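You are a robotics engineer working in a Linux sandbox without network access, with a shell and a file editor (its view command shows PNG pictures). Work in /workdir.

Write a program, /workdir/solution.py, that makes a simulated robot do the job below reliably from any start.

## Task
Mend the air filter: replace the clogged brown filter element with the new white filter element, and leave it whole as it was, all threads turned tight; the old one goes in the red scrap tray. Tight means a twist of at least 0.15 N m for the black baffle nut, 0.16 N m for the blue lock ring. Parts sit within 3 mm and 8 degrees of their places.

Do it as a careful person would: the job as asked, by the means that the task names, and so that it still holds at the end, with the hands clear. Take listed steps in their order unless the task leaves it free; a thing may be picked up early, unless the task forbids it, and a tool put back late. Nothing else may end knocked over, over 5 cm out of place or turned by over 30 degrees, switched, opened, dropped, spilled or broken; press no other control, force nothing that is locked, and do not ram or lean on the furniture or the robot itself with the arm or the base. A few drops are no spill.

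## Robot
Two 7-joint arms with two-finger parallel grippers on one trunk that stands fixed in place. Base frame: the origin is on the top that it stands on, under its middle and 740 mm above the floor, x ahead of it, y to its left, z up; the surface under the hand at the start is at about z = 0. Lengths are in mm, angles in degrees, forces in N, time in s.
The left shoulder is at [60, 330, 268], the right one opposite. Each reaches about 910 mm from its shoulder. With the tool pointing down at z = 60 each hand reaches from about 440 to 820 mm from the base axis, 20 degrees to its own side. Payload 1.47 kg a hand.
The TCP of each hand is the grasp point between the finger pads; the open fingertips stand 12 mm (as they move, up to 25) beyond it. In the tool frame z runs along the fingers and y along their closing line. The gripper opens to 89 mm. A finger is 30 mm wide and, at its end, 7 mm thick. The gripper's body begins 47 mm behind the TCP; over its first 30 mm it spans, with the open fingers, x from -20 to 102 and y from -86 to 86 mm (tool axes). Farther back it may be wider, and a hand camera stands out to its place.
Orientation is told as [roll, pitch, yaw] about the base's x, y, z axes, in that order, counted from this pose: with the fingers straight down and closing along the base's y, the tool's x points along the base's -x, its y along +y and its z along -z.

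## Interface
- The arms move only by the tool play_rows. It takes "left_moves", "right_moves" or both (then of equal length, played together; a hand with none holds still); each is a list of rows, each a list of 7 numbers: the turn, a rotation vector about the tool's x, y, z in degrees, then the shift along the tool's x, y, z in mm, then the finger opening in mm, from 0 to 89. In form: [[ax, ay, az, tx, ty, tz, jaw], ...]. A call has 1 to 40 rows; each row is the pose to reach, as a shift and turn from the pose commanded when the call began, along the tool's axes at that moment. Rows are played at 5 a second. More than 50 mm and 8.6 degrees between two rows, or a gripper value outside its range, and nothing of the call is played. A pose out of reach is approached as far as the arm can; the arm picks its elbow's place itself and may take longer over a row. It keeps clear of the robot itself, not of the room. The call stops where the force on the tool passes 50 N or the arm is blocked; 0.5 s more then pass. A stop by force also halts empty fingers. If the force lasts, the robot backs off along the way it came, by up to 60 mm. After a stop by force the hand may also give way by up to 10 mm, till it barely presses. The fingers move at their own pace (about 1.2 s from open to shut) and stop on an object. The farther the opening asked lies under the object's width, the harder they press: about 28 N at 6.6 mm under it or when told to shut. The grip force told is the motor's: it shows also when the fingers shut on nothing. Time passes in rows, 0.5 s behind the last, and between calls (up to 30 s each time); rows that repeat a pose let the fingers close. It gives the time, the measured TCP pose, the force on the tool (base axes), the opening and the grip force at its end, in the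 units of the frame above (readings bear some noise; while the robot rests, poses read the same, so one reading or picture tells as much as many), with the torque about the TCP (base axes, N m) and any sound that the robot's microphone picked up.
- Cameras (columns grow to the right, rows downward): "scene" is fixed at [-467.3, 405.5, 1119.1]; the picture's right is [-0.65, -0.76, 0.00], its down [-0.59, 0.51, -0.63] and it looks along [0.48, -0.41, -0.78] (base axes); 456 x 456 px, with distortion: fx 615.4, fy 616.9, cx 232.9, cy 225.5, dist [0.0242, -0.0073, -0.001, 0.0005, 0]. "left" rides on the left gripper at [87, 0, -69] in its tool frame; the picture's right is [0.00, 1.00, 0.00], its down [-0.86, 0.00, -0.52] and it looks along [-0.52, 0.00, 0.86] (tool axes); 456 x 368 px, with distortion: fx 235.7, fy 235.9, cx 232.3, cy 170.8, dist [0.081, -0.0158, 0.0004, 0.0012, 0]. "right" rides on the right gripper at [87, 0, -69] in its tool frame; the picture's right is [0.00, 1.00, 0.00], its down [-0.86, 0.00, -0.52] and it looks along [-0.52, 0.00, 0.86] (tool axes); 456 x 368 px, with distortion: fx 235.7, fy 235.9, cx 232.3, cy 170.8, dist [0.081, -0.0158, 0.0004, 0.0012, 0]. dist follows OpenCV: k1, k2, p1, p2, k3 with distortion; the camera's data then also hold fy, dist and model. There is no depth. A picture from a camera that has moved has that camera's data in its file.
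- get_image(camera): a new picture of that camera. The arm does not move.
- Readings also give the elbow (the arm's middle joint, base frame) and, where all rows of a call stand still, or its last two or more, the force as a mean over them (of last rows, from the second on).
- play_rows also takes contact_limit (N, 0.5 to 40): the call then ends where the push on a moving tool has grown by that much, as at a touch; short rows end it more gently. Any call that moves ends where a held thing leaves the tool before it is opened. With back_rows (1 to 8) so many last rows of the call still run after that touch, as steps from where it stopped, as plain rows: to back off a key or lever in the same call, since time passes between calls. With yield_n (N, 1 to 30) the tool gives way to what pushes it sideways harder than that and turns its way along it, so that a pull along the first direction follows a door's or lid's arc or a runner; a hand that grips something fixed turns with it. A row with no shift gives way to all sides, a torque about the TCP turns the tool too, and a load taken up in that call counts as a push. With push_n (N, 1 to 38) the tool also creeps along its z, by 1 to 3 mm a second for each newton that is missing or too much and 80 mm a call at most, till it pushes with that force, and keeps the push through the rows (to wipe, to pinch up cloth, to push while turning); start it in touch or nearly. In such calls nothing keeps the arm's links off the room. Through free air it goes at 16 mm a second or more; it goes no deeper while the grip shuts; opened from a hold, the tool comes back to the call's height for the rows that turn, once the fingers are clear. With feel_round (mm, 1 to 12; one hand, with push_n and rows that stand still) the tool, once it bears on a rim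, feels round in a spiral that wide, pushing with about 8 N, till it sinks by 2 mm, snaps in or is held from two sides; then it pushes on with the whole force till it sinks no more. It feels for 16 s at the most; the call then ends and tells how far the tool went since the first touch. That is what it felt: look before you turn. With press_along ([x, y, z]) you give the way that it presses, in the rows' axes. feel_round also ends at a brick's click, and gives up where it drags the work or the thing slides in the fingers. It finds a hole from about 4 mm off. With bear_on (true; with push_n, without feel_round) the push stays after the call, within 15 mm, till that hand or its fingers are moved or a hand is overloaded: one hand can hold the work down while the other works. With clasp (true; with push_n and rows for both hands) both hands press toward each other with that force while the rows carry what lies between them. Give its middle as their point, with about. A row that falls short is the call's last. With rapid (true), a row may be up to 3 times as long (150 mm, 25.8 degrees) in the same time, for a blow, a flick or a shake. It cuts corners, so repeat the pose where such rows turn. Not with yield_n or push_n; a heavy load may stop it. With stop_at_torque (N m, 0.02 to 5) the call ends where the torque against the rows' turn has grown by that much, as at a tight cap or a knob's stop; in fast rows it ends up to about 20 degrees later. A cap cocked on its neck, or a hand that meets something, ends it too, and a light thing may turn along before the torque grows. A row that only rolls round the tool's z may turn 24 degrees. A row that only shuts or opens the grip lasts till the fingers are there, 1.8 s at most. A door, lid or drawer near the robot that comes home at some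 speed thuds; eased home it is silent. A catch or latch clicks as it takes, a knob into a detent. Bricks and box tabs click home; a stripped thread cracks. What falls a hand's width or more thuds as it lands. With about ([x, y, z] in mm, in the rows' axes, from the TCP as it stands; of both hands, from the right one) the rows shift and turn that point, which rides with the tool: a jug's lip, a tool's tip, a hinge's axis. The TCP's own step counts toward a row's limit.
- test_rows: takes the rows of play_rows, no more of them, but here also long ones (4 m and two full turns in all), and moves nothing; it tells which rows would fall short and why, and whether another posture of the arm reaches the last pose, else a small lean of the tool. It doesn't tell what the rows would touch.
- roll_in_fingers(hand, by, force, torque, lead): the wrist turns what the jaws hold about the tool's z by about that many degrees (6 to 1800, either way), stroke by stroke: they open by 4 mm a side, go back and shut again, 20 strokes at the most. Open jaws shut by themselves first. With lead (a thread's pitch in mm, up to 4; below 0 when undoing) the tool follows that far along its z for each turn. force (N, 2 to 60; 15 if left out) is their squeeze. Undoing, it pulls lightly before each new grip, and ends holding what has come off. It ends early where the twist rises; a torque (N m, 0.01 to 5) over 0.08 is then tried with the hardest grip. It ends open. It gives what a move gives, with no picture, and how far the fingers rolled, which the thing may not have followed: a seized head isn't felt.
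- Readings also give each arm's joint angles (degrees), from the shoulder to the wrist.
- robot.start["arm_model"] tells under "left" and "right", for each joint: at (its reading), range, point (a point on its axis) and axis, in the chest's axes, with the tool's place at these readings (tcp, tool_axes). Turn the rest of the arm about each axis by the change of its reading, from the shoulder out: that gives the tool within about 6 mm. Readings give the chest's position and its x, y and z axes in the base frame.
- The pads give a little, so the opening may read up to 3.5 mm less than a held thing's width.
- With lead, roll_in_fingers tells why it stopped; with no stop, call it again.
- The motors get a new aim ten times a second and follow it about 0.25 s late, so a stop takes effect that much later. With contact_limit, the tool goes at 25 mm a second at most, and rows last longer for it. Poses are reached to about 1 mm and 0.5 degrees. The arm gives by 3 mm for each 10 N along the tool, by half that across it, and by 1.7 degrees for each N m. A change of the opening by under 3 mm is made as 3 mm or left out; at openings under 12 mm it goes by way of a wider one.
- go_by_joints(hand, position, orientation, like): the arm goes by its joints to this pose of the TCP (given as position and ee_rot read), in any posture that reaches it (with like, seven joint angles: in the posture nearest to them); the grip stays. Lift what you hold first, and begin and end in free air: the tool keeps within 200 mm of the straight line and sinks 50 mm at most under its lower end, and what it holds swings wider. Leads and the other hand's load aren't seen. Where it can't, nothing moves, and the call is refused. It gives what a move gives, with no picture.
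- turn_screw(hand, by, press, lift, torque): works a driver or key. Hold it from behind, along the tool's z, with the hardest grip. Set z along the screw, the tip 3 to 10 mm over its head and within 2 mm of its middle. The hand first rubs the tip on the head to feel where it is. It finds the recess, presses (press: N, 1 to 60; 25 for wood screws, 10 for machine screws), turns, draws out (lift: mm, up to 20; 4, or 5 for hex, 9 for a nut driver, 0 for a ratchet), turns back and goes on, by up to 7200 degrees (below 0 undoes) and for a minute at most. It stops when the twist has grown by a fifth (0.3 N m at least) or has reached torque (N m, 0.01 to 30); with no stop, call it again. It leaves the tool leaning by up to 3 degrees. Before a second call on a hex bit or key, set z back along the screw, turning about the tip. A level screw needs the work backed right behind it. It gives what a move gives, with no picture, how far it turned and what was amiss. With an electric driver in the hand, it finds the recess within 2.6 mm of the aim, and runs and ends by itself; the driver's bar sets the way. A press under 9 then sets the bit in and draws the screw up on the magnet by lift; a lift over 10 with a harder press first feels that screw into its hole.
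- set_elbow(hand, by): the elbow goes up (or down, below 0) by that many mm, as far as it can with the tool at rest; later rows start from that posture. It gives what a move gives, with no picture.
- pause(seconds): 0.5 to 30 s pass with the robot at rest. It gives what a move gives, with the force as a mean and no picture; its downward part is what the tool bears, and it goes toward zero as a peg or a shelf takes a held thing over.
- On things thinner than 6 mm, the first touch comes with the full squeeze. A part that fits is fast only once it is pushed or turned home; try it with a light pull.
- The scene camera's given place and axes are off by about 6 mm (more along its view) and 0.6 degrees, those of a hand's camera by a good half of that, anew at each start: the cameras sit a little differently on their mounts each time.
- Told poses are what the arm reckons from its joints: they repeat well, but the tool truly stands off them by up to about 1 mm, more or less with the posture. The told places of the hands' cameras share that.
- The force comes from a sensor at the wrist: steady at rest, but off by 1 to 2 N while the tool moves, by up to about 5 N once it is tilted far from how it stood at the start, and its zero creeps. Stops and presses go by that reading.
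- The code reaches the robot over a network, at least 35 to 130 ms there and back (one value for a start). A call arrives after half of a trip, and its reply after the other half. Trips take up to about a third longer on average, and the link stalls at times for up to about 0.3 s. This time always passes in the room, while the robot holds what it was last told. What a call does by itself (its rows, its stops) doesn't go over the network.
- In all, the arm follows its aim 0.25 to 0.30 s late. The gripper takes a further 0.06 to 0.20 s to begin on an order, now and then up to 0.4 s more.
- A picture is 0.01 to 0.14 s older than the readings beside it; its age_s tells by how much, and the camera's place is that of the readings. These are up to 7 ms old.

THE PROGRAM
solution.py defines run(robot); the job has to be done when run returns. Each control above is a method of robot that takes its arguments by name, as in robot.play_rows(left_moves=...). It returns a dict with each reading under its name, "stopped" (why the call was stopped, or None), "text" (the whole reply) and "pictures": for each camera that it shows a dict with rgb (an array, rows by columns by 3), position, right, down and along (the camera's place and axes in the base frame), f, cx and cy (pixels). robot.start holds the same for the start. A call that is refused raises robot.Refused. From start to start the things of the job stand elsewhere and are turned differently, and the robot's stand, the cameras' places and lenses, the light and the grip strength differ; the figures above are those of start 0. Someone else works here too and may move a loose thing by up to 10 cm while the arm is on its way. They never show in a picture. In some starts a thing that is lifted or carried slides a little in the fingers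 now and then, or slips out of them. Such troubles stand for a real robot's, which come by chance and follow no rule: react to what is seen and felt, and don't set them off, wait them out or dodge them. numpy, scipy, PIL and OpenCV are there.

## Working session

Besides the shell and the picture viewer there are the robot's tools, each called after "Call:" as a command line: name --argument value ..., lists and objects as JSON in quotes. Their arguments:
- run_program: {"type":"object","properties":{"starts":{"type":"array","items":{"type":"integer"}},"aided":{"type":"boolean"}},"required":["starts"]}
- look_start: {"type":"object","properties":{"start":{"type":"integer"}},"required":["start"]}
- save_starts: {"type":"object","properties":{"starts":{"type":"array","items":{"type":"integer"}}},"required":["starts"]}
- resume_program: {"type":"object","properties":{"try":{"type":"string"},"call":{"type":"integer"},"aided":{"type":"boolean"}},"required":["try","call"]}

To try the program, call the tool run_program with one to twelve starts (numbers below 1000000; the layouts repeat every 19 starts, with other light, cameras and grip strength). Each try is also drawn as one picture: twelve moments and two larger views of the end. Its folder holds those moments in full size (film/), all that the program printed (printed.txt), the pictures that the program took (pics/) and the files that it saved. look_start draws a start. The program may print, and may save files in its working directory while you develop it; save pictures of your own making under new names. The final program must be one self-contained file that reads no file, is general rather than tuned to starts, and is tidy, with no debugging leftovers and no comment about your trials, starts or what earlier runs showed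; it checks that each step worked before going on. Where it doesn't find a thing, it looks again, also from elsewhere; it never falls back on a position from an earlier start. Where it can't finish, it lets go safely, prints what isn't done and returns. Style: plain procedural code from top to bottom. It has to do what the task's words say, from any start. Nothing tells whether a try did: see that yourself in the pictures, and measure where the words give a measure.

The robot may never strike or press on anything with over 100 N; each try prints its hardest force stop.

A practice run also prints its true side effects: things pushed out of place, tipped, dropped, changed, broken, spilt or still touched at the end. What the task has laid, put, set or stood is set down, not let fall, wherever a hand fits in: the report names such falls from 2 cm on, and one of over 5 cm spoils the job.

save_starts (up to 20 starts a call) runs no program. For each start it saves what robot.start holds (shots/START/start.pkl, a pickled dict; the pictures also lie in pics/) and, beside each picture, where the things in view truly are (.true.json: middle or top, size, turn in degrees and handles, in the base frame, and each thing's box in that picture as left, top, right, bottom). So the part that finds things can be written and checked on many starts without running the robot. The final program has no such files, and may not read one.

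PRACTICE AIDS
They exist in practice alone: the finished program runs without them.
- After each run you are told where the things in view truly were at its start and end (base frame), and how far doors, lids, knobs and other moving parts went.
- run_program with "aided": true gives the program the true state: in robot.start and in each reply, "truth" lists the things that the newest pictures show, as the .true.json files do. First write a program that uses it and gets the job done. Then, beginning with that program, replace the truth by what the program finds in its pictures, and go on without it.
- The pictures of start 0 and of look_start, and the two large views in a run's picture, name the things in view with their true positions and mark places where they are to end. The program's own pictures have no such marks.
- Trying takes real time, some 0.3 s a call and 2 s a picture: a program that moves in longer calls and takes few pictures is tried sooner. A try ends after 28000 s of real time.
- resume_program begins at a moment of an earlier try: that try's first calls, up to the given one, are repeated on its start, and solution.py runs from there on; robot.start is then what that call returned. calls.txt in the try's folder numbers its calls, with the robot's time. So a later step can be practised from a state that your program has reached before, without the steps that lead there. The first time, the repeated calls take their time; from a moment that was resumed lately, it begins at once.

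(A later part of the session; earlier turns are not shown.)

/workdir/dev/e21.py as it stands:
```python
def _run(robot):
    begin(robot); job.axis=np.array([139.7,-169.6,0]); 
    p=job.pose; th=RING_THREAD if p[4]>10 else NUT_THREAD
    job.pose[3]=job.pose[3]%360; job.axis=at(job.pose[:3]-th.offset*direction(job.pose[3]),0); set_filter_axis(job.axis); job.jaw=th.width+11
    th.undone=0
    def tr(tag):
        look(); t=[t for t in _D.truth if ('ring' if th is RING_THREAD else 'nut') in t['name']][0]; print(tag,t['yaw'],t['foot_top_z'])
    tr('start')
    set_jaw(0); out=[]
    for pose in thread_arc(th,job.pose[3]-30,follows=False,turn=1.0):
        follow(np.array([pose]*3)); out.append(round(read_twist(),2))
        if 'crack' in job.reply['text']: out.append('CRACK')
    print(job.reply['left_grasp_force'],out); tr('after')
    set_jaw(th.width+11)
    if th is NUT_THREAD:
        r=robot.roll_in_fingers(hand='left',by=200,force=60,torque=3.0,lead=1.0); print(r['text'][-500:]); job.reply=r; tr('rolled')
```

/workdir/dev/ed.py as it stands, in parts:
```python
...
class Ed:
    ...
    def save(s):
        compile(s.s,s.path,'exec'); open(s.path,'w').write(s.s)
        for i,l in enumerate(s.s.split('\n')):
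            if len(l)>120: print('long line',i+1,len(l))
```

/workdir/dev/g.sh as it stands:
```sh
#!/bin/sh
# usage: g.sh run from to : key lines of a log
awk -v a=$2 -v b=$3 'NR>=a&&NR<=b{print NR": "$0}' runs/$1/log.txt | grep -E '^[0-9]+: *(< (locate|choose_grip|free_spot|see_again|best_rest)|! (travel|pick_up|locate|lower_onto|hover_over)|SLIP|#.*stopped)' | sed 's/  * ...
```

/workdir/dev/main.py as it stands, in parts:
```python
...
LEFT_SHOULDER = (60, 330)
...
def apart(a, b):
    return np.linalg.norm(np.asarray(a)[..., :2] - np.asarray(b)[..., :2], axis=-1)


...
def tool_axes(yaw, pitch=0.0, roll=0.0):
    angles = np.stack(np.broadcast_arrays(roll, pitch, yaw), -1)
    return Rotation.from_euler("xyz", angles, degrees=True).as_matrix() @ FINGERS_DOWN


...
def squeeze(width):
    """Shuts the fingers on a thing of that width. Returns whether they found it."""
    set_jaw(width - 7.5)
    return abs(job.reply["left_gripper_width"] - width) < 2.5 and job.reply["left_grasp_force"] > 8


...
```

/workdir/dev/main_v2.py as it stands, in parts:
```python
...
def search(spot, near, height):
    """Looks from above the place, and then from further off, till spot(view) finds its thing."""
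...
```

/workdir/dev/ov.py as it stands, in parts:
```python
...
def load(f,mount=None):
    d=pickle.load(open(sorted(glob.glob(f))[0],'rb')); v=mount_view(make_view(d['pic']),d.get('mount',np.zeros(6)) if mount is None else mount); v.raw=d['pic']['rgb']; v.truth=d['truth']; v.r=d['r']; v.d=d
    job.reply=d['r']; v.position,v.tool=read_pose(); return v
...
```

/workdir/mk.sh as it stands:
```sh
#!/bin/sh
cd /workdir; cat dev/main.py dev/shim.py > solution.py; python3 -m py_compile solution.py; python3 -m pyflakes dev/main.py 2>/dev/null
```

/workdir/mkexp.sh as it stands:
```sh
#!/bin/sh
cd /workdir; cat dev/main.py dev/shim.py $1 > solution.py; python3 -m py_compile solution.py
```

```bash
cd /workdir && for r in 043_start55 043_start52 045_start71 043_start60; do grep -A30 "> wrench lock" runs/$r/log.txt | grep -B1 "< wrench" | head -1 | cut -c1-60; grep -oE " w [0-9.]+ [0-9.]+" runs/$r/log.txt | awk '$3>m{m=$3}END{print m}'; done; sed -i 's/job.pose\[3\]-30,follows/job.pose[3]-60,follows/' dev/e21.py; ./mkexp.sh dev/e21.py
```

```text
    #554 play 1 t 1076.9 [143.3, -212.7, 80.9] [-0.2, 30.2, 
28.1
    #560 play 2 t 1086.1 [143.1, -163.0, 80.4] [-0.1, 30.0, 
28.2
    #537 play 1 t 1044.3 [142.3, -162.4, 80.7] [-0.1, 29.8, 
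28.0
    #545 play 1 t 1077.6 [192.6, -162.8, 80.5] [-0.2, 30.1, 
28.1
```

```bash
cd /workdir && grep -E "#55[3-6] " runs/043_start55/log.txt | cut -c1-150
```

```text
    #553 play 1 t 1076.0 [143.1, -212.6, 80.9] [-0.2, 30.2, 68.1] F [0.1, -0.1, 0.8] T [0.06, -0.01, -0.01] w 68.0 0.0 E [151.1, 206.0, 522.9] 
    #554 play 1 t 1076.9 [143.3, -212.7, 80.9] [-0.2, 30.2, 69.6] F [-0.1, -0.4, 0.6] T [0.08, -0.02, 0.0] w 68.0 0.0 E [147.9, 205.1, 523.4] 
  #555 play 7 t 1078.9 [142.3, -213.4, 183.3] [0.0, 29.8, 70.3] F [0.1, -0.2, 0.7] T [0.07, 0.0, -0.01] w 68.0 0.0 E [95.1, 258.2, 555.0] 
    #556 play 2 t 1080.0 [142.0, -212.6, 197.5] [0.1, 29.7, 70.3] F [0.0, 0.0, 0.5] T [0.05, 0.0, 0.01] w 68.0 0.1 E [87.8, 264.2, 556.9] 
```

Call:
resume_program --try "043_start55" --call 555 --aided true

```text
start 55: the program ran to its end; ended at 1081 s after 3 calls; force stops 0; side effects: none; picture: runs/048_start55/film.png
truly, at the start (base frame, mm): new white filter element middle [230.0, -298.0, 18.0], turned -30.0 degrees; clear filter bowl middle [140.0, -220.0, 95.0], turned -90.0 degrees; grey bowl guard middle [140.0, -220.0, 90.0], turned -90.0 degrees; black baffle nut middle [140.0, -220.0, 95.0], turned -90.0 degrees; blue lock ring middle [140.0, -220.0, 61.0], turned -90.0 degrees; scrap top [279.0, 141.0, 4.0], turned -128.0 degrees; leaflet middle [447.0, -198.0, 133.0], turned -92.0 degrees; red scrap tray middle [279.0, 141.0, 18.0], turned -128.0 degrees
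truly, at the end (base frame, mm): clear filter bowl middle [139.0, -220.0, 95.0], turned -90.0 degrees; grey bowl guard middle [139.0, -220.0, 90.0], turned -89.0 degrees; black baffle nut middle [140.0, -220.0, 95.0], turned 2.0 degrees; blue lock ring middle [140.0, -220.0, 61.0], turned -42.0 degrees; leaflet middle [447.0, -198.0, 133.0], turned -92.0 degrees; red scrap tray middle [279.0, 141.0, 18.0], turned -128.0 degrees
start -42.0 [53.0, 69.0]
append(round(read_twist(),2))
    ~~~~~~^^^^^^^^^^^^^^^^^^^^
  File "solution.py", line 212, in follow
    stopped = take_reply(job.robot.play_rows(left_moves=rows, **limits), poses[-1])
                         ~~~~~~~~~~~~~~~~~~~^^^^^^^^^^^^^^^^^^^^^^^^^^^
  File "solution.py", line 1340, in call
    r = getattr(s.r, name)(**kw); _D.calls += 1
           ~~~~~~~~~~~~^^
Refused: row 1 steps farther than a row can; nothing moved
```

Call:
resume_program --try "043_start55" --call 554 --aided true

```text
start 55: the program ran to its end; ended at 1155 s after 64 calls; force stops 0; side effects: none; picture: runs/049_start55/film.png
truly, at the start (base frame, mm): new white filter element middle [230.0, -298.0, 18.0], turned -30.0 degrees; clear filter bowl middle [140.0, -220.0, 95.0], turned -90.0 degrees; grey bowl guard middle [140.0, -220.0, 90.0], turned -90.0 degrees; black baffle nut middle [140.0, -220.0, 95.0], turned -90.0 degrees; blue lock ring middle [140.0, -220.0, 61.0], turned -90.0 degrees; scrap top [279.0, 141.0, 4.0], turned -128.0 degrees; leaflet middle [447.0, -198.0, 133.0], turned -92.0 degrees; red scrap tray middle [279.0, 141.0, 18.0], turned -128.0 degrees
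truly, at the end (base frame, mm): clear filter bowl middle [139.0, -220.0, 95.0], turned -90.0 degrees; grey bowl guard middle [139.0, -220.0, 90.0], turned -89.0 degrees; black baffle nut middle [140.0, -220.0, 95.0], turned 2.0 degrees; blue lock ring middle [140.0, -220.0, 61.0], turned -42.0 degrees; clogged brown filter element middle [279.0, 142.0, 22.0], turned -90.0 degrees; scrap top [279.0, 141.0, 4.0], turned -128.0 degrees; leaflet middle [447.0, -198.0, 133.0], turned -92.0 degrees; red scrap tray middle [279.0, 141.0, 18.0], turned -128.0 degrees
start -42.0 [53.0, 69.0]
25.4 [0.48, 0.48, 0.57, 0.51, 0.5, 0.4, 0.38, 0.38, 0.35, 0.41, 0.58, 0.82, 0.88, 0.87, 0.89, 0.93, 0.92, 0.94, 0.83, 0.64, 0.56, 0.51, 0.6, 0.66, 0.59, 0.52, 0.56, 0.53, 0.4, 0.41, 0.39, 0.43, 0.46, 0.69, 0.97, 0.97, 1.03, 0.83, 0.89, 0.92, 0.8, 0.62, 0.65, 0.66, 0.66, 0.59, 0.58, 0.53, 0.52, 0.5, 0.39, 0.39, 0.33, 0.4, 0.45, 0.58, 0.66, 1.0, 0.81, 0.91]
after -42.0 [53.0, 69.0]
```

```bash
cd /workdir && sed -i 's/    set_jaw(width - 7.5)/    set_jaw(width - 12)/' dev/main.py && ./mk.sh && cd dev && python3 - <<'EOF'
from ov import *
v=load('/workdir/runs/045_start64/001_survey.pkl')
Image.fromarray(v.raw).crop((60,0,456,230)).resize((396*3,230*3),Image.LANCZOS).save('/tmp/m.png')
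EOF
```

```text
(no output)
```

View /tmp/m.png

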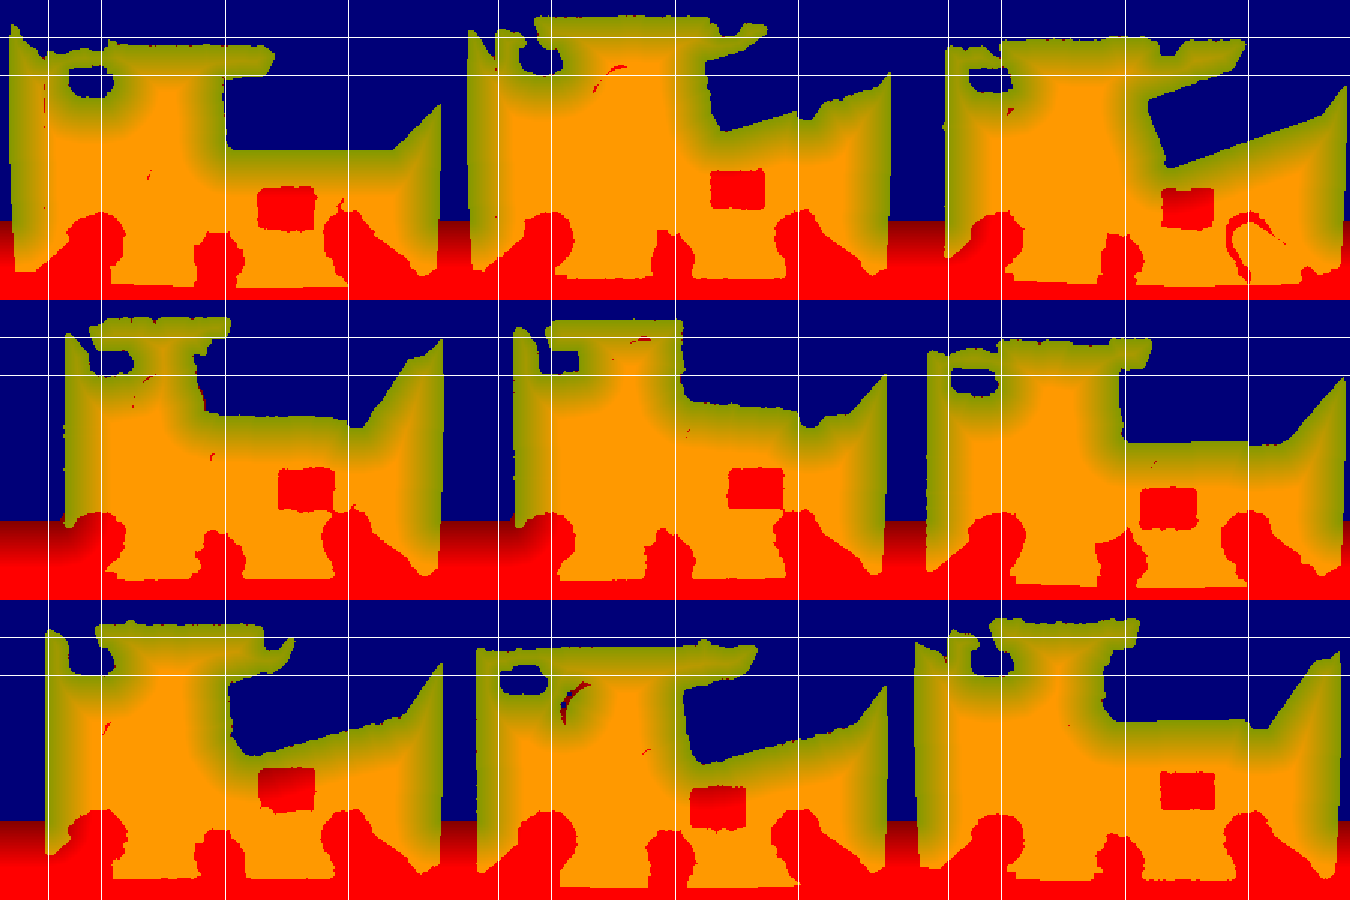

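```bash
cd /workdir; grep -n "set_jaw(width" dev/main.py solution.py; cd dev; python3 - <<'EOF'
from ov import *
v=load('/workdir/runs/045_start64/001_survey.pkl')
Image.fromarray(v.raw).crop((60,0,456,230)).resize((396*3,230*3),Image.LANCZOS).save('/tmp/leaf.png'); print('ok')
EOF
```

```text
dev/main.py:238:    set_jaw(width - 12)
solution.py:238:    set_jaw(width - 12)
ok
```

View /tmp/leaf.png

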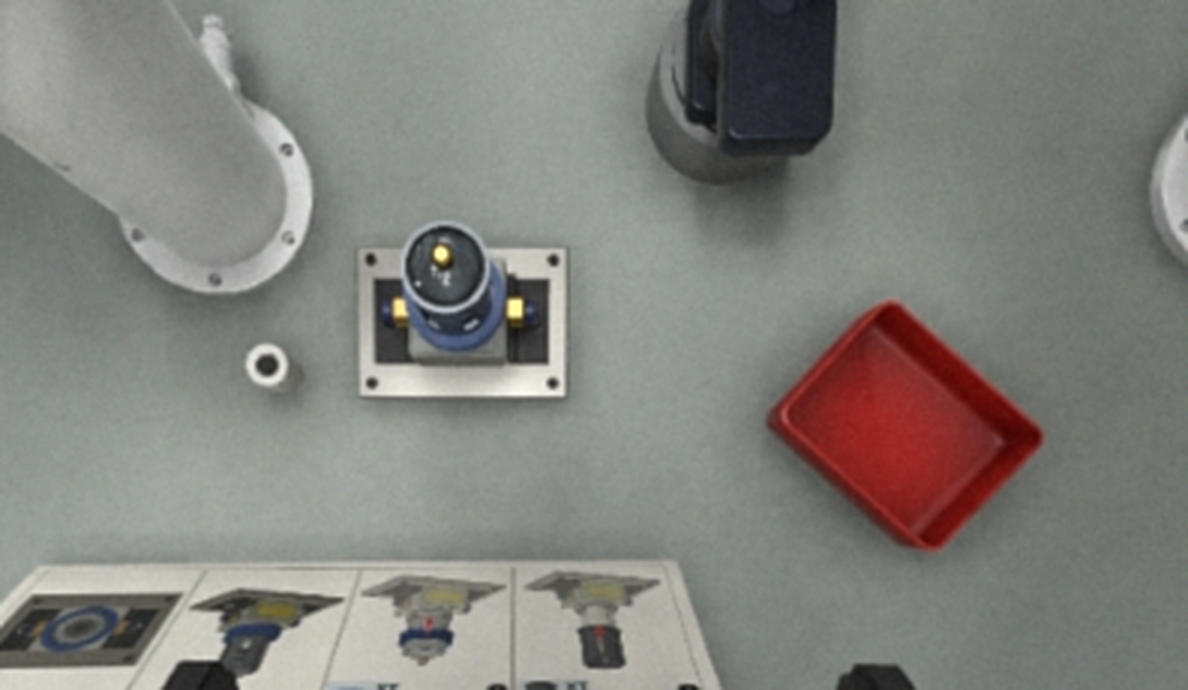

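Call:
run_program --starts '[74,75,76,77,78,79,80,81,82,83,84,85]' --aided true

```text
start 74: the program ran to its end; ended at 1031 s after 557 calls; force stops 0; side effects: none; picture: runs/050_start74/film.png
truly, at the start (base frame, mm): new white filter element middle [230.0, -298.0, 18.0], turned -30.0 degrees; clear filter bowl middle [140.0, -220.0, 95.0], turned -90.0 degrees; grey bowl guard middle [140.0, -220.0, 90.0], turned -90.0 degrees; black baffle nut middle [140.0, -220.0, 95.0], turned -90.0 degrees; blue lock ring middle [140.0, -220.0, 61.0], turned -90.0 degrees; scrap top [279.0, 141.0, 4.0], turned -128.0 degrees; leaflet middle [447.0, -198.0, 133.0], turned -92.0 degrees; red scrap tray middle [279.0, 141.0, 18.0], turned -128.0 degrees
truly, at the end (base frame, mm): new white filter element middle [140.0, -221.0, 70.0], turned -15.0 degrees; clear filter bowl middle [140.0, -221.0, 95.0], turned -89.0 degrees; grey bowl guard middle [140.0, -221.0, 90.0], turned -89.0 degrees; black baffle nut middle [140.0, -220.0, 95.0], turned 13.0 degrees; blue lock ring middle [140.0, -220.0, 61.0], turned -46.0 degrees; clogged brown filter element middle [280.0, 141.0, 22.0], turned -90.0 degrees; scrap top [279.0, 141.0, 4.0], turned -128.0 degrees; leaflet middle [447.0, -198.0, 133.0], turned -92.0 degrees
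The baffle nut is tight at 0.31 N m.
The lock ring is tight at 0.48 N m.
The filter is mended.

start 75: the program ran to its end; ended at 1039 s after 533 calls; force stops 0; side effects: none; picture: runs/050_start75/film.png
truly, at the start (base frame, mm): new white filter element middle [239.0, -55.0, 18.0], turned 147.0 degrees; clear filter bowl middle [190.0, -170.0, 95.0], turned -90.0 degrees; grey bowl guard middle [190.0, -170.0, 90.0], turned -90.0 degrees; black baffle nut middle [190.0, -170.0, 95.0], turned -90.0 degrees; blue lock ring middle [190.0, -170.0, 61.0], turned -90.0 degrees; scrap top [434.0, 83.0, 4.0], turned -71.0 degrees; red scrap tray middle [434.0, 83.0, 18.0], turned -71.0 degrees; leaflet middle [497.0, -247.0, 133.0], turned -98.0 degrees; foam crash pad middle [530.0, 350.0, 10.0], turned -89.0 degrees
truly, at the end (base frame, mm): new white filter element middle [190.0, -171.0, 70.0], turned 161.0 degrees; clear filter bowl middle [190.0, -170.0, 95.0], turned -90.0 degrees; grey bowl guard middle [190.0, -170.0, 90.0], turned -89.0 degrees; black baffle nut middle [190.0, -170.0, 95.0], turned 9.0 degrees; blue lock ring middle [190.0, -170.0, 61.0], turned -44.0 degrees; leaflet middle [497.0, -247.0, 133.0], turned -98.0 degrees; red scrap tray middle [434.0, 83.0, 18.0], turned -71.0 degrees
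The baffle nut is tight at 0.28 N m.
The lock ring is tight at 0.57 N m.
The filter is mended.

start 76: the program ran to its end; ended at 1093 s after 570 calls; force stops 0; side effects: none; picture: runs/050_start76/film.png
truly, at the start (base frame, mm): new white filter element middle [247.0, -98.0, 18.0], turned -4.0 degrees; clear filter bowl middle [140.0, -120.0, 95.0], turned -90.0 degrees; grey bowl guard middle [140.0, -120.0, 90.0], turned -90.0 degrees; black baffle nut middle [140.0, -120.0, 95.0], turned -90.0 degrees; blue lock ring middle [140.0, -120.0, 61.0], turned -90.0 degrees; scrap top [144.0, 73.0, 4.0], turned -132.0 degrees; leaflet middle [420.0, -220.0, 133.0], turned -89.0 degrees
truly, at the end (base frame, mm): new white filter element middle [140.0, -120.0, 70.0], turned -4.0 degrees; clear filter bowl middle [141.0, -120.0, 95.0], turned -89.0 degrees; grey bowl guard middle [141.0, -120.0, 90.0], turned -90.0 degrees; black baffle nut middle [140.0, -120.0, 95.0], turned 15.0 degrees; blue lock ring middle [140.0, -120.0, 61.0], turned -47.0 degrees; clogged brown filter element middle [144.0, 73.0, 22.0], turned -109.0 degrees; scrap top [144.0, 73.0, 4.0], turned -132.0 degrees; red scrap tray middle [144.0, 73.0, 18.0], turned -132.0 degrees; leaflet middle [420.0, -220.0, 133.0], turned -89.0 degrees
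The baffle nut is tight at 0.28 N m.
The lock ring is tight at 0.36 N m.
The filter is mended.

start 77: the program ran to its end; ended at 1268 s after 709 calls; force stops 0; side effects: pressed on wallx- with the arm or base; picture: runs/050_start77/film.png
truly, at the start (base frame, mm): new white filter element middle [121.0, -110.0, 18.0], turned -116.0 degrees; clear filter bowl middle [190.0, -170.0, 95.0], turned -90.0 degrees; grey bowl guard middle [190.0, -170.0, 90.0], turned -90.0 degrees; black baffle nut middle [190.0, -170.0, 95.0], turned -90.0 degrees; blue lock ring middle [190.0, -170.0, 61.0], turned -90.0 degrees; clogged brown filter element middle [190.0, -170.0, 70.0], turned -90.0 degrees; scrap top [305.0, 233.0, 4.0], turned -92.0 degrees; leaflet middle [429.0, -246.0, 133.0], turned -75.0 degrees
truly, at the end (base frame, mm): new white filter element middle [190.0, -171.0, 70.0], turned -71.0 degrees; clear filter bowl middle [190.0, -171.0, 95.0], turned 61.0 degrees; grey bowl guard middle [190.0, -171.0, 90.0], turned -90.0 degrees; black baffle nut middle [190.0, -170.0, 95.0], turned 15.0 degrees; blue lock ring middle [190.0, -170.0, 61.0], turned -45.0 degrees; clogged brown filter element middle [306.0, 233.0, 22.0], turned -90.0 degrees; scrap top [305.0, 233.0, 4.0], turned -92.0 degrees; leaflet middle [429.0, -246.0, 133.0], turned -75.0 degrees
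The baffle nut is tight at 0.31 N m.
Trouble: the filter bowl slipped out of the fingers.
Trouble: the arm was stopped (stopped (left hand): the arm was blocked (forearm on something outside); the commanded pose is now the measured one).
Trouble: the arm was stopped (stopped in row 1 (left hand): the arm was blocked (forearm on something outside); the commanded pose is now the measured one).
Trouble: the arm was stopped (stopped in row 1 (left hand): the arm was blocked (forearm on something outside); the commanded pose is now the measured one).
Trouble: the arm was stopped (stopped in row 1 (left hand): the arm was blocked (forearm on something outside); the commanded pose is now the measured one).
Trouble: the arm was stopped (stopped in row 1 (left hand): the arm was blocked (forearm on something outside); the commanded pose is now the measured one).
The lock ring is tight at 0.40 N m.
The filter is mended.

start 78: the program ran to its end; ended at 1051 s after 554 calls; force stops 0; side effects: none; picture: runs/050_start78/film.png
truly, at the start (base frame, mm): new white filter element middle [274.0, 62.0, 18.0], turned -33.0 degrees; clear filter bowl middle [140.0, -120.0, 95.0], turned -90.0 degrees; grey bowl guard middle [140.0, -120.0, 90.0], turned -90.0 degrees; black baffle nut middle [140.0, -120.0, 95.0], turned -90.0 degrees; blue lock ring middle [140.0, -120.0, 61.0], turned -90.0 degrees; scrap top [386.0, 202.0, 4.0], turned -121.0 degrees; leaflet middle [406.0, -256.0, 133.0], turned -75.0 degrees; red scrap tray middle [386.0, 202.0, 18.0], turned -121.0 degrees; foam crash pad middle [480.0, 400.0, 10.0], turned -89.0 degrees
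truly, at the end (base frame, mm): new white filter element middle [140.0, -121.0, 70.0], turned -29.0 degrees; clear filter bowl middle [140.0, -120.0, 95.0], turned -90.0 degrees; grey bowl guard middle [140.0, -121.0, 90.0], turned -90.0 degrees; black baffle nut middle [140.0, -120.0, 95.0], turned 14.0 degrees; blue lock ring middle [140.0, -120.0, 61.0], turned -54.0 degrees; clogged brown filter element middle [387.0, 202.0, 22.0], turned -90.0 degrees; scrap top [386.0, 202.0, 4.0], turned -121.0 degrees; leaflet middle [406.0, -256.0, 133.0], turned -75.0 degrees
The baffle nut is tight at 0.33 N m.
The lock ring is tight at 0.69 N m.
The filter is mended.

start 79: the program ran to its end; ended at 1001 s after 546 calls; force stops 0; side effects: none; picture: runs/050_start79/film.png
truly, at the start (base frame, mm): new white filter element middle [117.0, -51.0, 18.0], turned -118.0 degrees; clear filter bowl middle [190.0, -170.0, 95.0], turned -90.0 degrees; grey bowl guard middle [190.0, -170.0, 90.0], turned -90.0 degrees; black baffle nut middle [190.0, -170.0, 95.0], turned -90.0 degrees; blue lock ring middle [190.0, -170.0, 61.0], turned -90.0 degrees; clogged brown filter element middle [190.0, -170.0, 70.0], turned -90.0 degrees; scrap top [279.0, 116.0, 4.0], turned 158.0 degrees; leaflet middle [474.0, -180.0, 133.0], turned -89.0 degrees; red scrap tray middle [279.0, 116.0, 18.0], turned 158.0 degrees
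truly, at the end (base frame, mm): new white filter element middle [190.0, -171.0, 70.0], turned -43.0 degrees; clear filter bowl middle [189.0, -170.0, 95.0], turned -90.0 degrees; grey bowl guard middle [189.0, -171.0, 90.0], turned -90.0 degrees; black baffle nut middle [190.0, -170.0, 95.0], turned 12.0 degrees; blue lock ring middle [190.0, -170.0, 61.0], turned -61.0 degrees; clogged brown filter element middle [278.0, 117.0, 22.0], turned -90.0 degrees; scrap top [279.0, 116.0, 4.0], turned 158.0 degrees; leaflet middle [474.0, -180.0, 133.0], turned -89.0 degrees; red scrap tray middle [279.0, 116.0, 18.0], turned 158.0 degrees
The baffle nut is tight at 0.30 N m.
The lock ring is tight at 0.45 N m.
The filter is mended.

start 80: the program ran to its end; ended at 984 s after 529 calls; force stops 0; side effects: none; picture: runs/050_start80/film.png
truly, at the start (base frame, mm): new white filter element middle [228.0, -177.0, 18.0], turned -44.0 degrees; clear filter bowl middle [140.0, -120.0, 95.0], turned -90.0 degrees; grey bowl guard middle [140.0, -120.0, 90.0], turned -90.0 degrees; black baffle nut middle [140.0, -120.0, 95.0], turned -90.0 degrees; blue lock ring middle [140.0, -120.0, 61.0], turned -90.0 degrees; scrap top [419.0, 114.0, 4.0], turned -69.0 degrees; leaflet middle [412.0, -233.0, 133.0], turned -103.0 degrees; red scrap tray middle [419.0, 114.0, 18.0], turned -69.0 degrees
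truly, at the end (base frame, mm): new white filter element middle [140.0, -120.0, 70.0], turned 87.0 degrees; clear filter bowl middle [140.0, -120.0, 95.0], turned -89.0 degrees; grey bowl guard middle [141.0, -120.0, 90.0], turned -89.0 degrees; black baffle nut middle [140.0, -120.0, 95.0], turned 12.0 degrees; blue lock ring middle [140.0, -120.0, 61.0], turned -46.0 degrees; clogged brown filter element middle [419.0, 115.0, 22.0], turned -91.0 degrees; scrap top [419.0, 114.0, 4.0], turned -69.0 degrees; leaflet middle [412.0, -233.0, 133.0], turned -103.0 degrees; red scrap tray middle [419.0, 114.0, 18.0], turned -69.0 degrees
The baffle nut is tight at 0.32 N m.
The lock ring is tight at 0.37 N m.
The filter is mended.

start 81: the program ran to its end; ended at 1118 s after 622 calls; force stops 0; side effects: none; picture: runs/050_start81/film.png
truly, at the start (base frame, mm): new white filter element middle [102.0, -40.0, 18.0], turned -137.0 degrees; clear filter bowl middle [140.0, -170.0, 95.0], turned -90.0 degrees; grey bowl guard middle [140.0, -170.0, 90.0], turned -90.0 degrees; black baffle nut middle [140.0, -170.0, 95.0], turned -90.0 degrees; blue lock ring middle [140.0, -170.0, 61.0], turned -90.0 degrees; scrap top [288.0, -123.0, 4.0], turned 88.0 degrees; leaflet middle [479.0, -188.0, 133.0], turned -95.0 degrees; red scrap tray middle [288.0, -123.0, 18.0], turned 88.0 degrees
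truly, at the end (base frame, mm): new white filter element middle [140.0, -170.0, 70.0], turned -120.0 degrees; clear filter bowl middle [140.0, -170.0, 95.0], turned -90.0 degrees; grey bowl guard middle [140.0, -171.0, 90.0], turned -90.0 degrees; black baffle nut middle [140.0, -170.0, 95.0], turned 12.0 degrees; blue lock ring middle [140.0, -170.0, 61.0], turned -44.0 degrees; red scrap tray middle [288.0, -123.0, 18.0], turned 88.0 degrees; leaflet middle [479.0, -188.0, 133.0], turned -95.0 degrees
Trouble: the arm cannot go to [ 85.  51.  72. 210. -15.] (it found no way there; nothing moved).
The baffle nut is tight at 0.31 N m.
The lock ring is tight at 0.48 N m.
The filter is mended.

start 82: the program ran to its end; ended at 1048 s after 557 calls; force stops 0; side effects: none; picture: runs/050_start82/film.png
truly, at the start (base frame, mm): new white filter element middle [180.0, 49.0, 18.0], turned 54.0 degrees; clear filter bowl middle [190.0, -70.0, 95.0], turned -90.0 degrees; grey bowl guard middle [190.0, -70.0, 90.0], turned -90.0 degrees; black baffle nut middle [190.0, -70.0, 95.0], turned -90.0 degrees; blue lock ring middle [190.0, -70.0, 61.0], turned -90.0 degrees; scrap top [339.0, 263.0, 4.0], turned -94.0 degrees; leaflet middle [453.0, -180.0, 133.0], turned -77.0 degrees; red scrap tray middle [339.0, 263.0, 18.0], turned -94.0 degrees
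truly, at the end (base frame, mm): new white filter element middle [190.0, -70.0, 70.0], turned 54.0 degrees; clear filter bowl middle [190.0, -70.0, 95.0], turned -90.0 degrees; grey bowl guard middle [189.0, -70.0, 90.0], turned -90.0 degrees; black baffle nut middle [190.0, -70.0, 95.0], turned 12.0 degrees; blue lock ring middle [190.0, -70.0, 61.0], turned -44.0 degrees; leaflet middle [453.0, -180.0, 133.0], turned -77.0 degrees; red scrap tray middle [339.0, 263.0, 18.0], turned -94.0 degrees
The baffle nut is tight at 0.31 N m.
The lock ring is tight at 0.31 N m.
The filter is mended.

start 83: the program ran to its end; ended at 1022 s after 558 calls; force stops 0; side effects: none; picture: runs/050_start83/film.png
truly, at the start (base frame, mm): new white filter element middle [174.0, -289.0, 18.0], turned -33.0 degrees; clear filter bowl middle [140.0, -170.0, 95.0], turned -90.0 degrees; grey bowl guard middle [140.0, -170.0, 90.0], turned -90.0 degrees; black baffle nut middle [140.0, -170.0, 95.0], turned -90.0 degrees; blue lock ring middle [140.0, -170.0, 61.0], turned -90.0 degrees; clogged brown filter element middle [140.0, -170.0, 70.0], turned -90.0 degrees; scrap top [212.0, 109.0, 4.0], turned -132.0 degrees; leaflet middle [396.0, -236.0, 133.0], turned -90.0 degrees
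truly, at the end (base frame, mm): new white filter element middle [140.0, -171.0, 70.0], turned -48.0 degrees; clear filter bowl middle [140.0, -170.0, 95.0], turned -90.0 degrees; grey bowl guard middle [139.0, -171.0, 90.0], turned -90.0 degrees; black baffle nut middle [140.0, -170.0, 95.0], turned 17.0 degrees; blue lock ring middle [140.0, -170.0, 61.0], turned -44.0 degrees; clogged brown filter element middle [213.0, 109.0, 22.0], turned -100.0 degrees; scrap top [212.0, 109.0, 4.0], turned -132.0 degrees; leaflet middle [396.0, -236.0, 133.0], turned -90.0 degrees; red scrap tray middle [212.0, 109.0, 18.0], turned -132.0 degrees
The baffle nut is tight at 0.31 N m.
The lock ring is tight at 0.56 N m.
The filter is mended.

start 84: the program ran to its end; ended at 1127 s after 635 calls; force stops 0; side effects: none; picture: runs/050_start84/film.png
truly, at the start (base frame, mm): new white filter element middle [137.0, -54.0, 18.0], turned -65.0 degrees; clear filter bowl middle [140.0, -220.0, 95.0], turned -90.0 degrees; grey bowl guard middle [140.0, -220.0, 90.0], turned -90.0 degrees; black baffle nut middle [140.0, -220.0, 95.0], turned -90.0 degrees; blue lock ring middle [140.0, -220.0, 61.0], turned -90.0 degrees; leaflet middle [392.0, -267.0, 133.0], turned -79.0 degrees
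truly, at the end (base frame, mm): new white filter element middle [140.0, -221.0, 70.0], turned -21.0 degrees; clear filter bowl middle [140.0, -221.0, 95.0], turned -90.0 degrees; grey bowl guard middle [140.0, -221.0, 90.0], turned -89.0 degrees; black baffle nut middle [140.0, -220.0, 95.0], turned 14.0 degrees; blue lock ring middle [140.0, -220.0, 61.0], turned -43.0 degrees; clogged brown filter element middle [246.0, 218.0, 22.0], turned -90.0 degrees; leaflet middle [392.0, -267.0, 133.0], turned -79.0 degrees
The baffle nut is tight at 0.29 N m.
The lock ring is tight at 0.39 N m.
The filter is mended.

start 85: the program ran to its end; ended at 994 s after 511 calls; force stops 0; side effects: none; picture: runs/050_start85/film.png
truly, at the start (base frame, mm): new white filter element middle [235.0, 55.0, 18.0], turned -58.0 degrees; clear filter bowl middle [190.0, -220.0, 95.0], turned -90.0 degrees; grey bowl guard middle [190.0, -220.0, 90.0], turned -90.0 degrees; black baffle nut middle [190.0, -220.0, 95.0], turned -90.0 degrees; blue lock ring middle [190.0, -220.0, 61.0], turned -90.0 degrees; scrap top [264.0, 210.0, 4.0], turned -75.0 degrees; leaflet middle [450.0, -302.0, 133.0], turned -94.0 degrees
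truly, at the end (base frame, mm): new white filter element middle [189.0, -220.0, 70.0], turned -59.0 degrees; clear filter bowl middle [190.0, -220.0, 95.0], turned -89.0 degrees; grey bowl guard middle [189.0, -220.0, 90.0], turned -89.0 degrees; black baffle nut middle [190.0, -220.0, 95.0], turned 9.0 degrees; blue lock ring middle [190.0, -220.0, 61.0], turned -43.0 degrees; leaflet middle [450.0, -302.0, 133.0], turned -94.0 degrees
The baffle nut is tight at 0.28 N m.
The lock ring is tight at 0.55 N m.
The filter is mended.
```

```bash
cd /workdir && n=$(grep -n "slipped" runs/050_start77/log.txt | head -1 | cut -d: -f1); m=$(grep -n "arm was blocked" runs/050_start77/log.txt | head -1 | cut -d: -f1); sed -n "$((n-5)),$((n))p" runs/050_start77/log.txt | sed 's/  */ /g' | cut -c1-260;  dev/g.sh 050_start77 $n $((m+200)) 210 | head -24; sed -n "$((m-12)),$((m))p" runs/050_start77/log.txt | sed 's/  */ /g' | cut -c1-160; ls runs/050_start77/film
```

```text
 #443 play 1 t 819.6 [275.2, 64.1, 62.4] [0.2, 0.2, -134.9] F [-0.4, 1.0, 0.8] T [-0.14, -0.06, 0.03] w 38.0 27.6 E [61.1, 299.0, 563.9] 
 > seen_slide
 #444 picture 37
 < seen_slide filter bowl -0.23 TRUTH [[275.0, 64.0, 43.0], 0, [0.0, 86.0]] held [-0.17 -0. 63.1 ] 0.0 foot [275.39 63.98 -0.7 ]
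 #445 play 4 t 821.1 [275.7, 64.2, 77.7] [0.2, 0.2, -134.9] F [-0.4, 0.8, 0.2] T [-0.13, -0.06, 0.02] w 38.0 0.5 E [46.0, 304.9, 563.8] 
 ! pick_up the filter bowl slipped out of the fingers
637: ! pick_up the filter bowl slipped out of the fingers
653: < best_rest filter bowl {foot=[-50.01 59.33 21.62] axis=[-0.07 1. -0.03] merit=33.26 score=0.42} TRUTH [[285.0, 8.0, 20.0], 92, [-11.0, 51.0]]
666: #462 go_b 0 t 846.0 [64.3, 164.3, 249.6] [-5.4, -0.7, 153.3] F [1.8, 4.8, 0.3] T [-0.53, 0.17, 0.04] w 88.7 0.0 E [-199.9, 445.0, 356.9] the left forearm leant on something, up to 241 N / hardest press of 
667: ! travel the arm was stopped (stopped (left hand): the arm was blocked (forearm on something outside); the commanded pose is now the measured one)
668: ! locate the arm was stopped (stopped (left hand): the arm was blocked (forearm on something outside); the commanded pose is now the measured one)
669: ! hover_over the arm was stopped (stopped (left hand): the arm was blocked (forearm on something outside); the commanded pose is now the measured one)
670: ! pick_up the arm was stopped (stopped (left hand): the arm was blocked (forearm on something outside); the commanded pose is now the measured one)
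674: #463 play 1 t 846.9 [66.9, 165.9, 252.8] [-4.9, -0.8, 154.1] F [-0.3, 0.5, 0.4] T [-0.09, -0.04, 0.01] w 88.7 0.1 E [-200.0, 444.1, 359.0] the left forearm leant on something, up to 46 N / hardest press of
677: #464 play 1 t 847.8 [67.3, 166.1, 251.2] [-4.0, -1.5, 154.4] F [-0.2, 0.8, 0.3] T [-0.14, -0.03, 0.01] w 88.7 0.0 E [-199.9, 442.9, 359.9] the left forearm leant on something, up to 62 N / hardest press of
680: #465 play 1 t 848.7 [67.4, 165.6, 249.2] [-3.4, -1.9, 154.6] F [-0.2, 0.9, 0.5] T [-0.16, -0.03, 0.01] w 88.7 0.1 E [-199.1, 442.8, 361.0] the left forearm leant on something, up to 54 N / hardest press of
683: #466 play 1 t 850.5 [68.6, 165.9, 247.8] [-2.5, -2.5, 154.8] F [-0.2, 0.7, 0.5] T [-0.11, -0.03, 0.02] w 88.7 0.1 E [-208.8, 427.1, 351.0] the left forearm leant on something, up to 50 N / hardest press of
699: < best_rest filter bowl {foot=[247.9 27.78 21.62] axis=[ 0.88 -0.47 -0.03] merit=40.49 score=0.50} TRUTH [[285.0, 8.0, 20.0], 92, [-11.0, 51.0]]
715: < best_rest filter bowl {foot=[247.28 27.46 21.62] axis=[ 0.88 -0.46 -0.03] merit=60.97 score=0.48} TRUTH [[285.0, 8.0, 20.0], 92, [-11.0, 51.0]]
716: < locate filter bowl None TRUTH [[285.0, 8.0, 20.0], 92, [-11.0, 51.0]] mid [285.32 7.47 20.12] tilt 92
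718: < choose_grip filter bowl {pose=[287.97 6.08 30.01 -27.72 0. ] pitch=0 width=38.20 cost=15.00} 
726: < see_again filter bowl True TRUTH [[285.0, 8.0, 20.0], 92, [-11.0, 51.0]] mid [286.09 6.31 20.12] tilt 92
731: < see_again filter bowl True TRUTH [[285.0, 8.0, 20.0], 92, [-11.0, 51.0]] mid [286.18 6.32 20.12] tilt 92
740: < free_spot filter bowl ([395. 80. 0.], 225.00) 
753: #503 play 32 t 911.0 [393.0, 78.0, 30.5] [0.1, 0.1, -135.2] F [0.0, 0.6, 0.8] T [-0.12, -0.03, 0.02] w 38.9 27.3 E [155.0, 270.0, 543.1] hardest press of base, trunk or arm so far: 234 N / stops so far: 5 
766: < best_rest filter bowl {foot=[427.49 111. 21.62] axis=[-0.7 -0.71 -0.03] merit=49.82 score=0.55} TRUTH [[397.0, 81.0, 20.0], 92, [-11.0, 51.0]]
777: < best_rest filter bowl {foot=[427.63 110.78 21.62] axis=[-0.71 -0.7 -0.03] merit=64.79 score=0.51} TRUTH [[397.0, 81.0, 20.0], 92, [-11.0, 51.0]]
778: < locate filter bowl None TRUTH [[397.0, 81.0, 20.0], 92, [-11.0, 51.0]] mid [397.05 80.59 20.12] tilt 92
780: < choose_grip filter bowl {pose=[394.92 78.48 30.84 44.64 20. ] pitch=20 width=38.20 cost=15.00} 
790: < see_again filter bowl True TRUTH [[397.0, 81.0, 20.0], 92, [-11.0, 51.0]] mid [397.14 81.03 20.12] tilt 92
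 #451 go_b 0 t 829.7 [319.9, 150.5, 259.9] [0.2, 0.0, -134.9] F [0.0, 0.8, 0.5] T [-0.11, -0.01, 0.03] w 88.7 0.1 E [-66.0, 332.0, 538.0] 
 #452 go_b 0 t 831.7 [320.2, 149.5, 179.6] [0.1, -0.1, 165.1] F [-0.2, 0.8, 0.8] T [-0.12, -0.05, 0.02] w 88.7 0.1 E [-41.9, 332.1, 548.0] 
 #453 go_b 0 t 832.8 [273.1, 150.0, 179.9] [0.1, 0.2, 164.9] F [-0.1, 0.8, 0.6] T [-0.11, -0.03, 0.03] w 88.7 0.0 E [-102.1, 330.1, 517.9] 
 #454 go_b 0 t 833.9 [226.4, 148.9, 180.3] [0.1, 0.2, 164.9] F [0.0, 0.7, 0.5] T [-0.11, -0.02, 0.02] w 88.7 0.0 E [-157.1, 331.9, 471.8] 
 #455 go_b 0 t 835.3 [134.0, 148.8, 179.7] [0.1, 0.2, 164.9] F [-0.4, 0.7, 0.6] T [-0.11, -0.06, 0.02] w 88.7 0.1 E [-233.7, 331.1, 318.1] 
 #456 go_b 0 t 837.0 [186.7, 123.8, 219.7] [0.1, 0.1, -164.8] F [0.0, 1.4, 0.2] T [-0.2, -0.01, 0.03] w 88.7 0.0 E [-186.0, 330.0, 436.1] 
 #457 go_b 0 t 838.5 [240.2, 100.3, 260.5] [-0.1, 0.0, -134.9] F [-0.7, 0.7, 0.9] T [-0.12, -0.1, 0.02] w 88.7 0.0 E [-114.0, 338.1, 509.1] 
 #458 go_b 0 t 840.5 [240.2, 100.3, 180.4] [-0.1, 0.1, 165.0] F [-0.4, 1.2, 0.7] T [-0.17, -0.06, 0.04] w 88.7 0.1 E [-96.8, 341.0, 520.8] 
 #459 go_b 0 t 841.9 [167.2, 111.9, 179.7] [-0.1, 0.3, 165.1] F [-0.3, 0.6, 0.6] T [-0.08, -0.04, 0.03] w 88.7 0.1 E [-193.9, 341.0, 423.0] 
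 #460 go_b 0 t 843.0 [130.0, 117.6, 179.9] [-0.1, 0.2, 165.2] F [-0.3, 0.7, 0.6] T [-0.12, -0.05, 0.03] w 88.7 0.1 E [-227.8, 331.8, 344.9] 
 #461 go_b 0 t 844.0 [112.2, 120.7, 180.2] [-0.1, 0.2, 165.2] F [-0.2, 1.0, 0.4] T [-0.15, -0.02, 0.02] w 88.7 0.0 E [-234.9, 329.0, 304.8] 
 #462 go_b 0 t 846.0 [64.3, 164.3, 249.6] [-5.4, -0.7, 153.3] F [1.8, 4.8, 0.3] T [-0.53, 0.17, 0.04] w 88.7 0.0 E [-199.9, 445.0, 356.9] the left forearm leant
 ! travel the arm was stopped (stopped (left hand): the arm was blocked (forearm on something outside); the commanded pose is now the measured one)
00_0s.png
01_40s.png
02_88s.png
03_132s.png
04_212s.png
05_295s.png
06_457s.png
07_625s.png
08_776s.png
09_911s.png
10_1121s.png
11_1268s.png
```

```bash
cd /workdir/dev && cat > t23.py <<'EOF'
from ov import *
import re
rows=[]
for d in sorted(glob.glob('/workdir/runs/0[345][0-9]_start*')):
    n=int(d.split('/')[-1][:3])
    if n<34 or n in(42,46,47,48,49): continue
    try: L=open(d+'/log.txt').read().split('\n')
    except: continue
    rec=False
    for l in L:
        if 'slipped' in l or 'SLIP' in l: rec=True
        m=re.search(r"#(\d+) (go_b|play) \d+ t [\d.]+ (\[.*?\]) (\[.*?\]) .* E (\[.*?\])",l)
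        if m and int(m.group(1))>2:
            p,r,e=(np.array(eval(m.group(k))) for k in (3,4,5))
            w=p-270*tool_axes(r[2],r[1],r[0])[:,2]
            rows.append((apart(w,LEFT_SHOULDER),*e,*w,m.group(2)=='go_b',rec,n,int(d.split('start')[-1]),int(m.group(1))))
R=np.array(rows,float); np.save('/tmp/R.npy',R)
for rec in (0,1):
    S=R[R[:,8]==rec]; print('after slip' if rec else 'main',len(S),'radius pct',np.percentile(S[:,0],[0,.1,.5,1,5]),'elbow x',np.percentile(S[:,1],[0,.1,.5,1,5]),'wrist x',np.percentile(S[:,4],[0,.1,.5,1,5]))
print('elbow y>362:'); 
for r in R[(R[:,2]>366)][:40]: print(r.round().astype(int).tolist())
print('small radius main'); S=R[(R[:,8]==0)&(R[:,0]<245)]
for r in S[:20]: print(r.round().astype(int).tolist())
EOF
python3 t23.py
```

```text
main 21662 radius pct [215.67 232.01 270.32 289.23 332.8 ] elbow x [-235.2  -182.41 -123.63 -101.43  -25.  ] wrist x [ 95.17 122.28 137.97 138.4  139.4 ]
after slip 12511 radius pct [141.67 196.56 221.55 251.25 291.39] elbow x [-234.9  -204.9  -179.45 -158.1   -92.5 ] wrist x [-61.39 -17.65  80.24 125.59 139.2 ]
elbow y>362:
[279, 214, 381, 517, 328, 256, 150, 0, 1, 40, 4, 245]
[279, 215, 381, 517, 328, 256, 150, 0, 1, 40, 4, 246]
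[218, 86, 384, 560, 137, 126, 224, 0, 1, 40, 4, 505]
[220, 86, 381, 560, 137, 124, 223, 0, 1, 40, 4, 506]
[284, -47, 377, 542, 242, 113, 375, 0, 1, 41, 5, 405]
[190, -200, 445, 357, 56, 140, 518, 1, 1, 50, 77, 462]
[186, -200, 444, 359, 60, 144, 522, 0, 1, 50, 77, 463]
[184, -200, 443, 360, 66, 146, 520, 0, 1, 50, 77, 464]
[183, -199, 443, 361, 69, 147, 519, 0, 1, 50, 77, 465]
[180, -209, 427, 351, 74, 150, 517, 0, 1, 50, 77, 466]
[170, -209, 430, 349, 80, 161, 518, 0, 1, 50, 77, 467]
[170, -209, 430, 349, 80, 161, 518, 0, 1, 50, 77, 468]
[258, -105, 390, 508, 146, 87, 379, 0, 0, 50, 81, 374]
small radius main
[227, -189, 329, 431, 182, 138, 442, 1, 0, 43, 58, 498]
[227, -188, 329, 432, 182, 138, 442, 1, 0, 43, 59, 529]
[227, -189, 329, 431, 181, 138, 442, 1, 0, 45, 63, 536]
[217, -158, 338, 470, 246, 218, 433, 1, 0, 45, 65, 300]
[218, -92, 334, 524, 247, 218, 339, 1, 0, 45, 65, 301]
[218, -62, 327, 540, 247, 218, 318, 0, 0, 45, 65, 303]
[218, -62, 327, 540, 247, 218, 318, 0, 0, 45, 65, 304]
[217, -109, 338, 513, 246, 218, 352, 0, 0, 45, 65, 305]
[217, -152, 339, 477, 246, 219, 412, 1, 0, 45, 65, 306]
[228, -188, 328, 432, 182, 138, 442, 1, 0, 45, 65, 550]
[240, -129, 335, 498, 268, 210, 434, 1, 0, 45, 66, 258]
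[239, -55, 331, 543, 269, 213, 340, 1, 0, 45, 66, 259]
[239, -24, 324, 553, 268, 213, 317, 0, 0, 45, 66, 261]
[240, -24, 323, 553, 268, 210, 317, 0, 0, 45, 66, 262]
[240, -69, 334, 536, 268, 211, 351, 0, 0, 45, 66, 263]
[238, -121, 335, 504, 267, 213, 411, 1, 0, 45, 66, 264]
[227, -189, 329, 431, 181, 137, 442, 1, 0, 50, 78, 498]
[231, -233, 328, 321, 120, 107, 425, 1, 0, 50, 81, 332]
[232, -233, 331, 318, 120, 106, 410, 1, 0, 50, 81, 338]
[232, -235, 324, 304, 120, 106, 404, 1, 0, 50, 81, 339]
```

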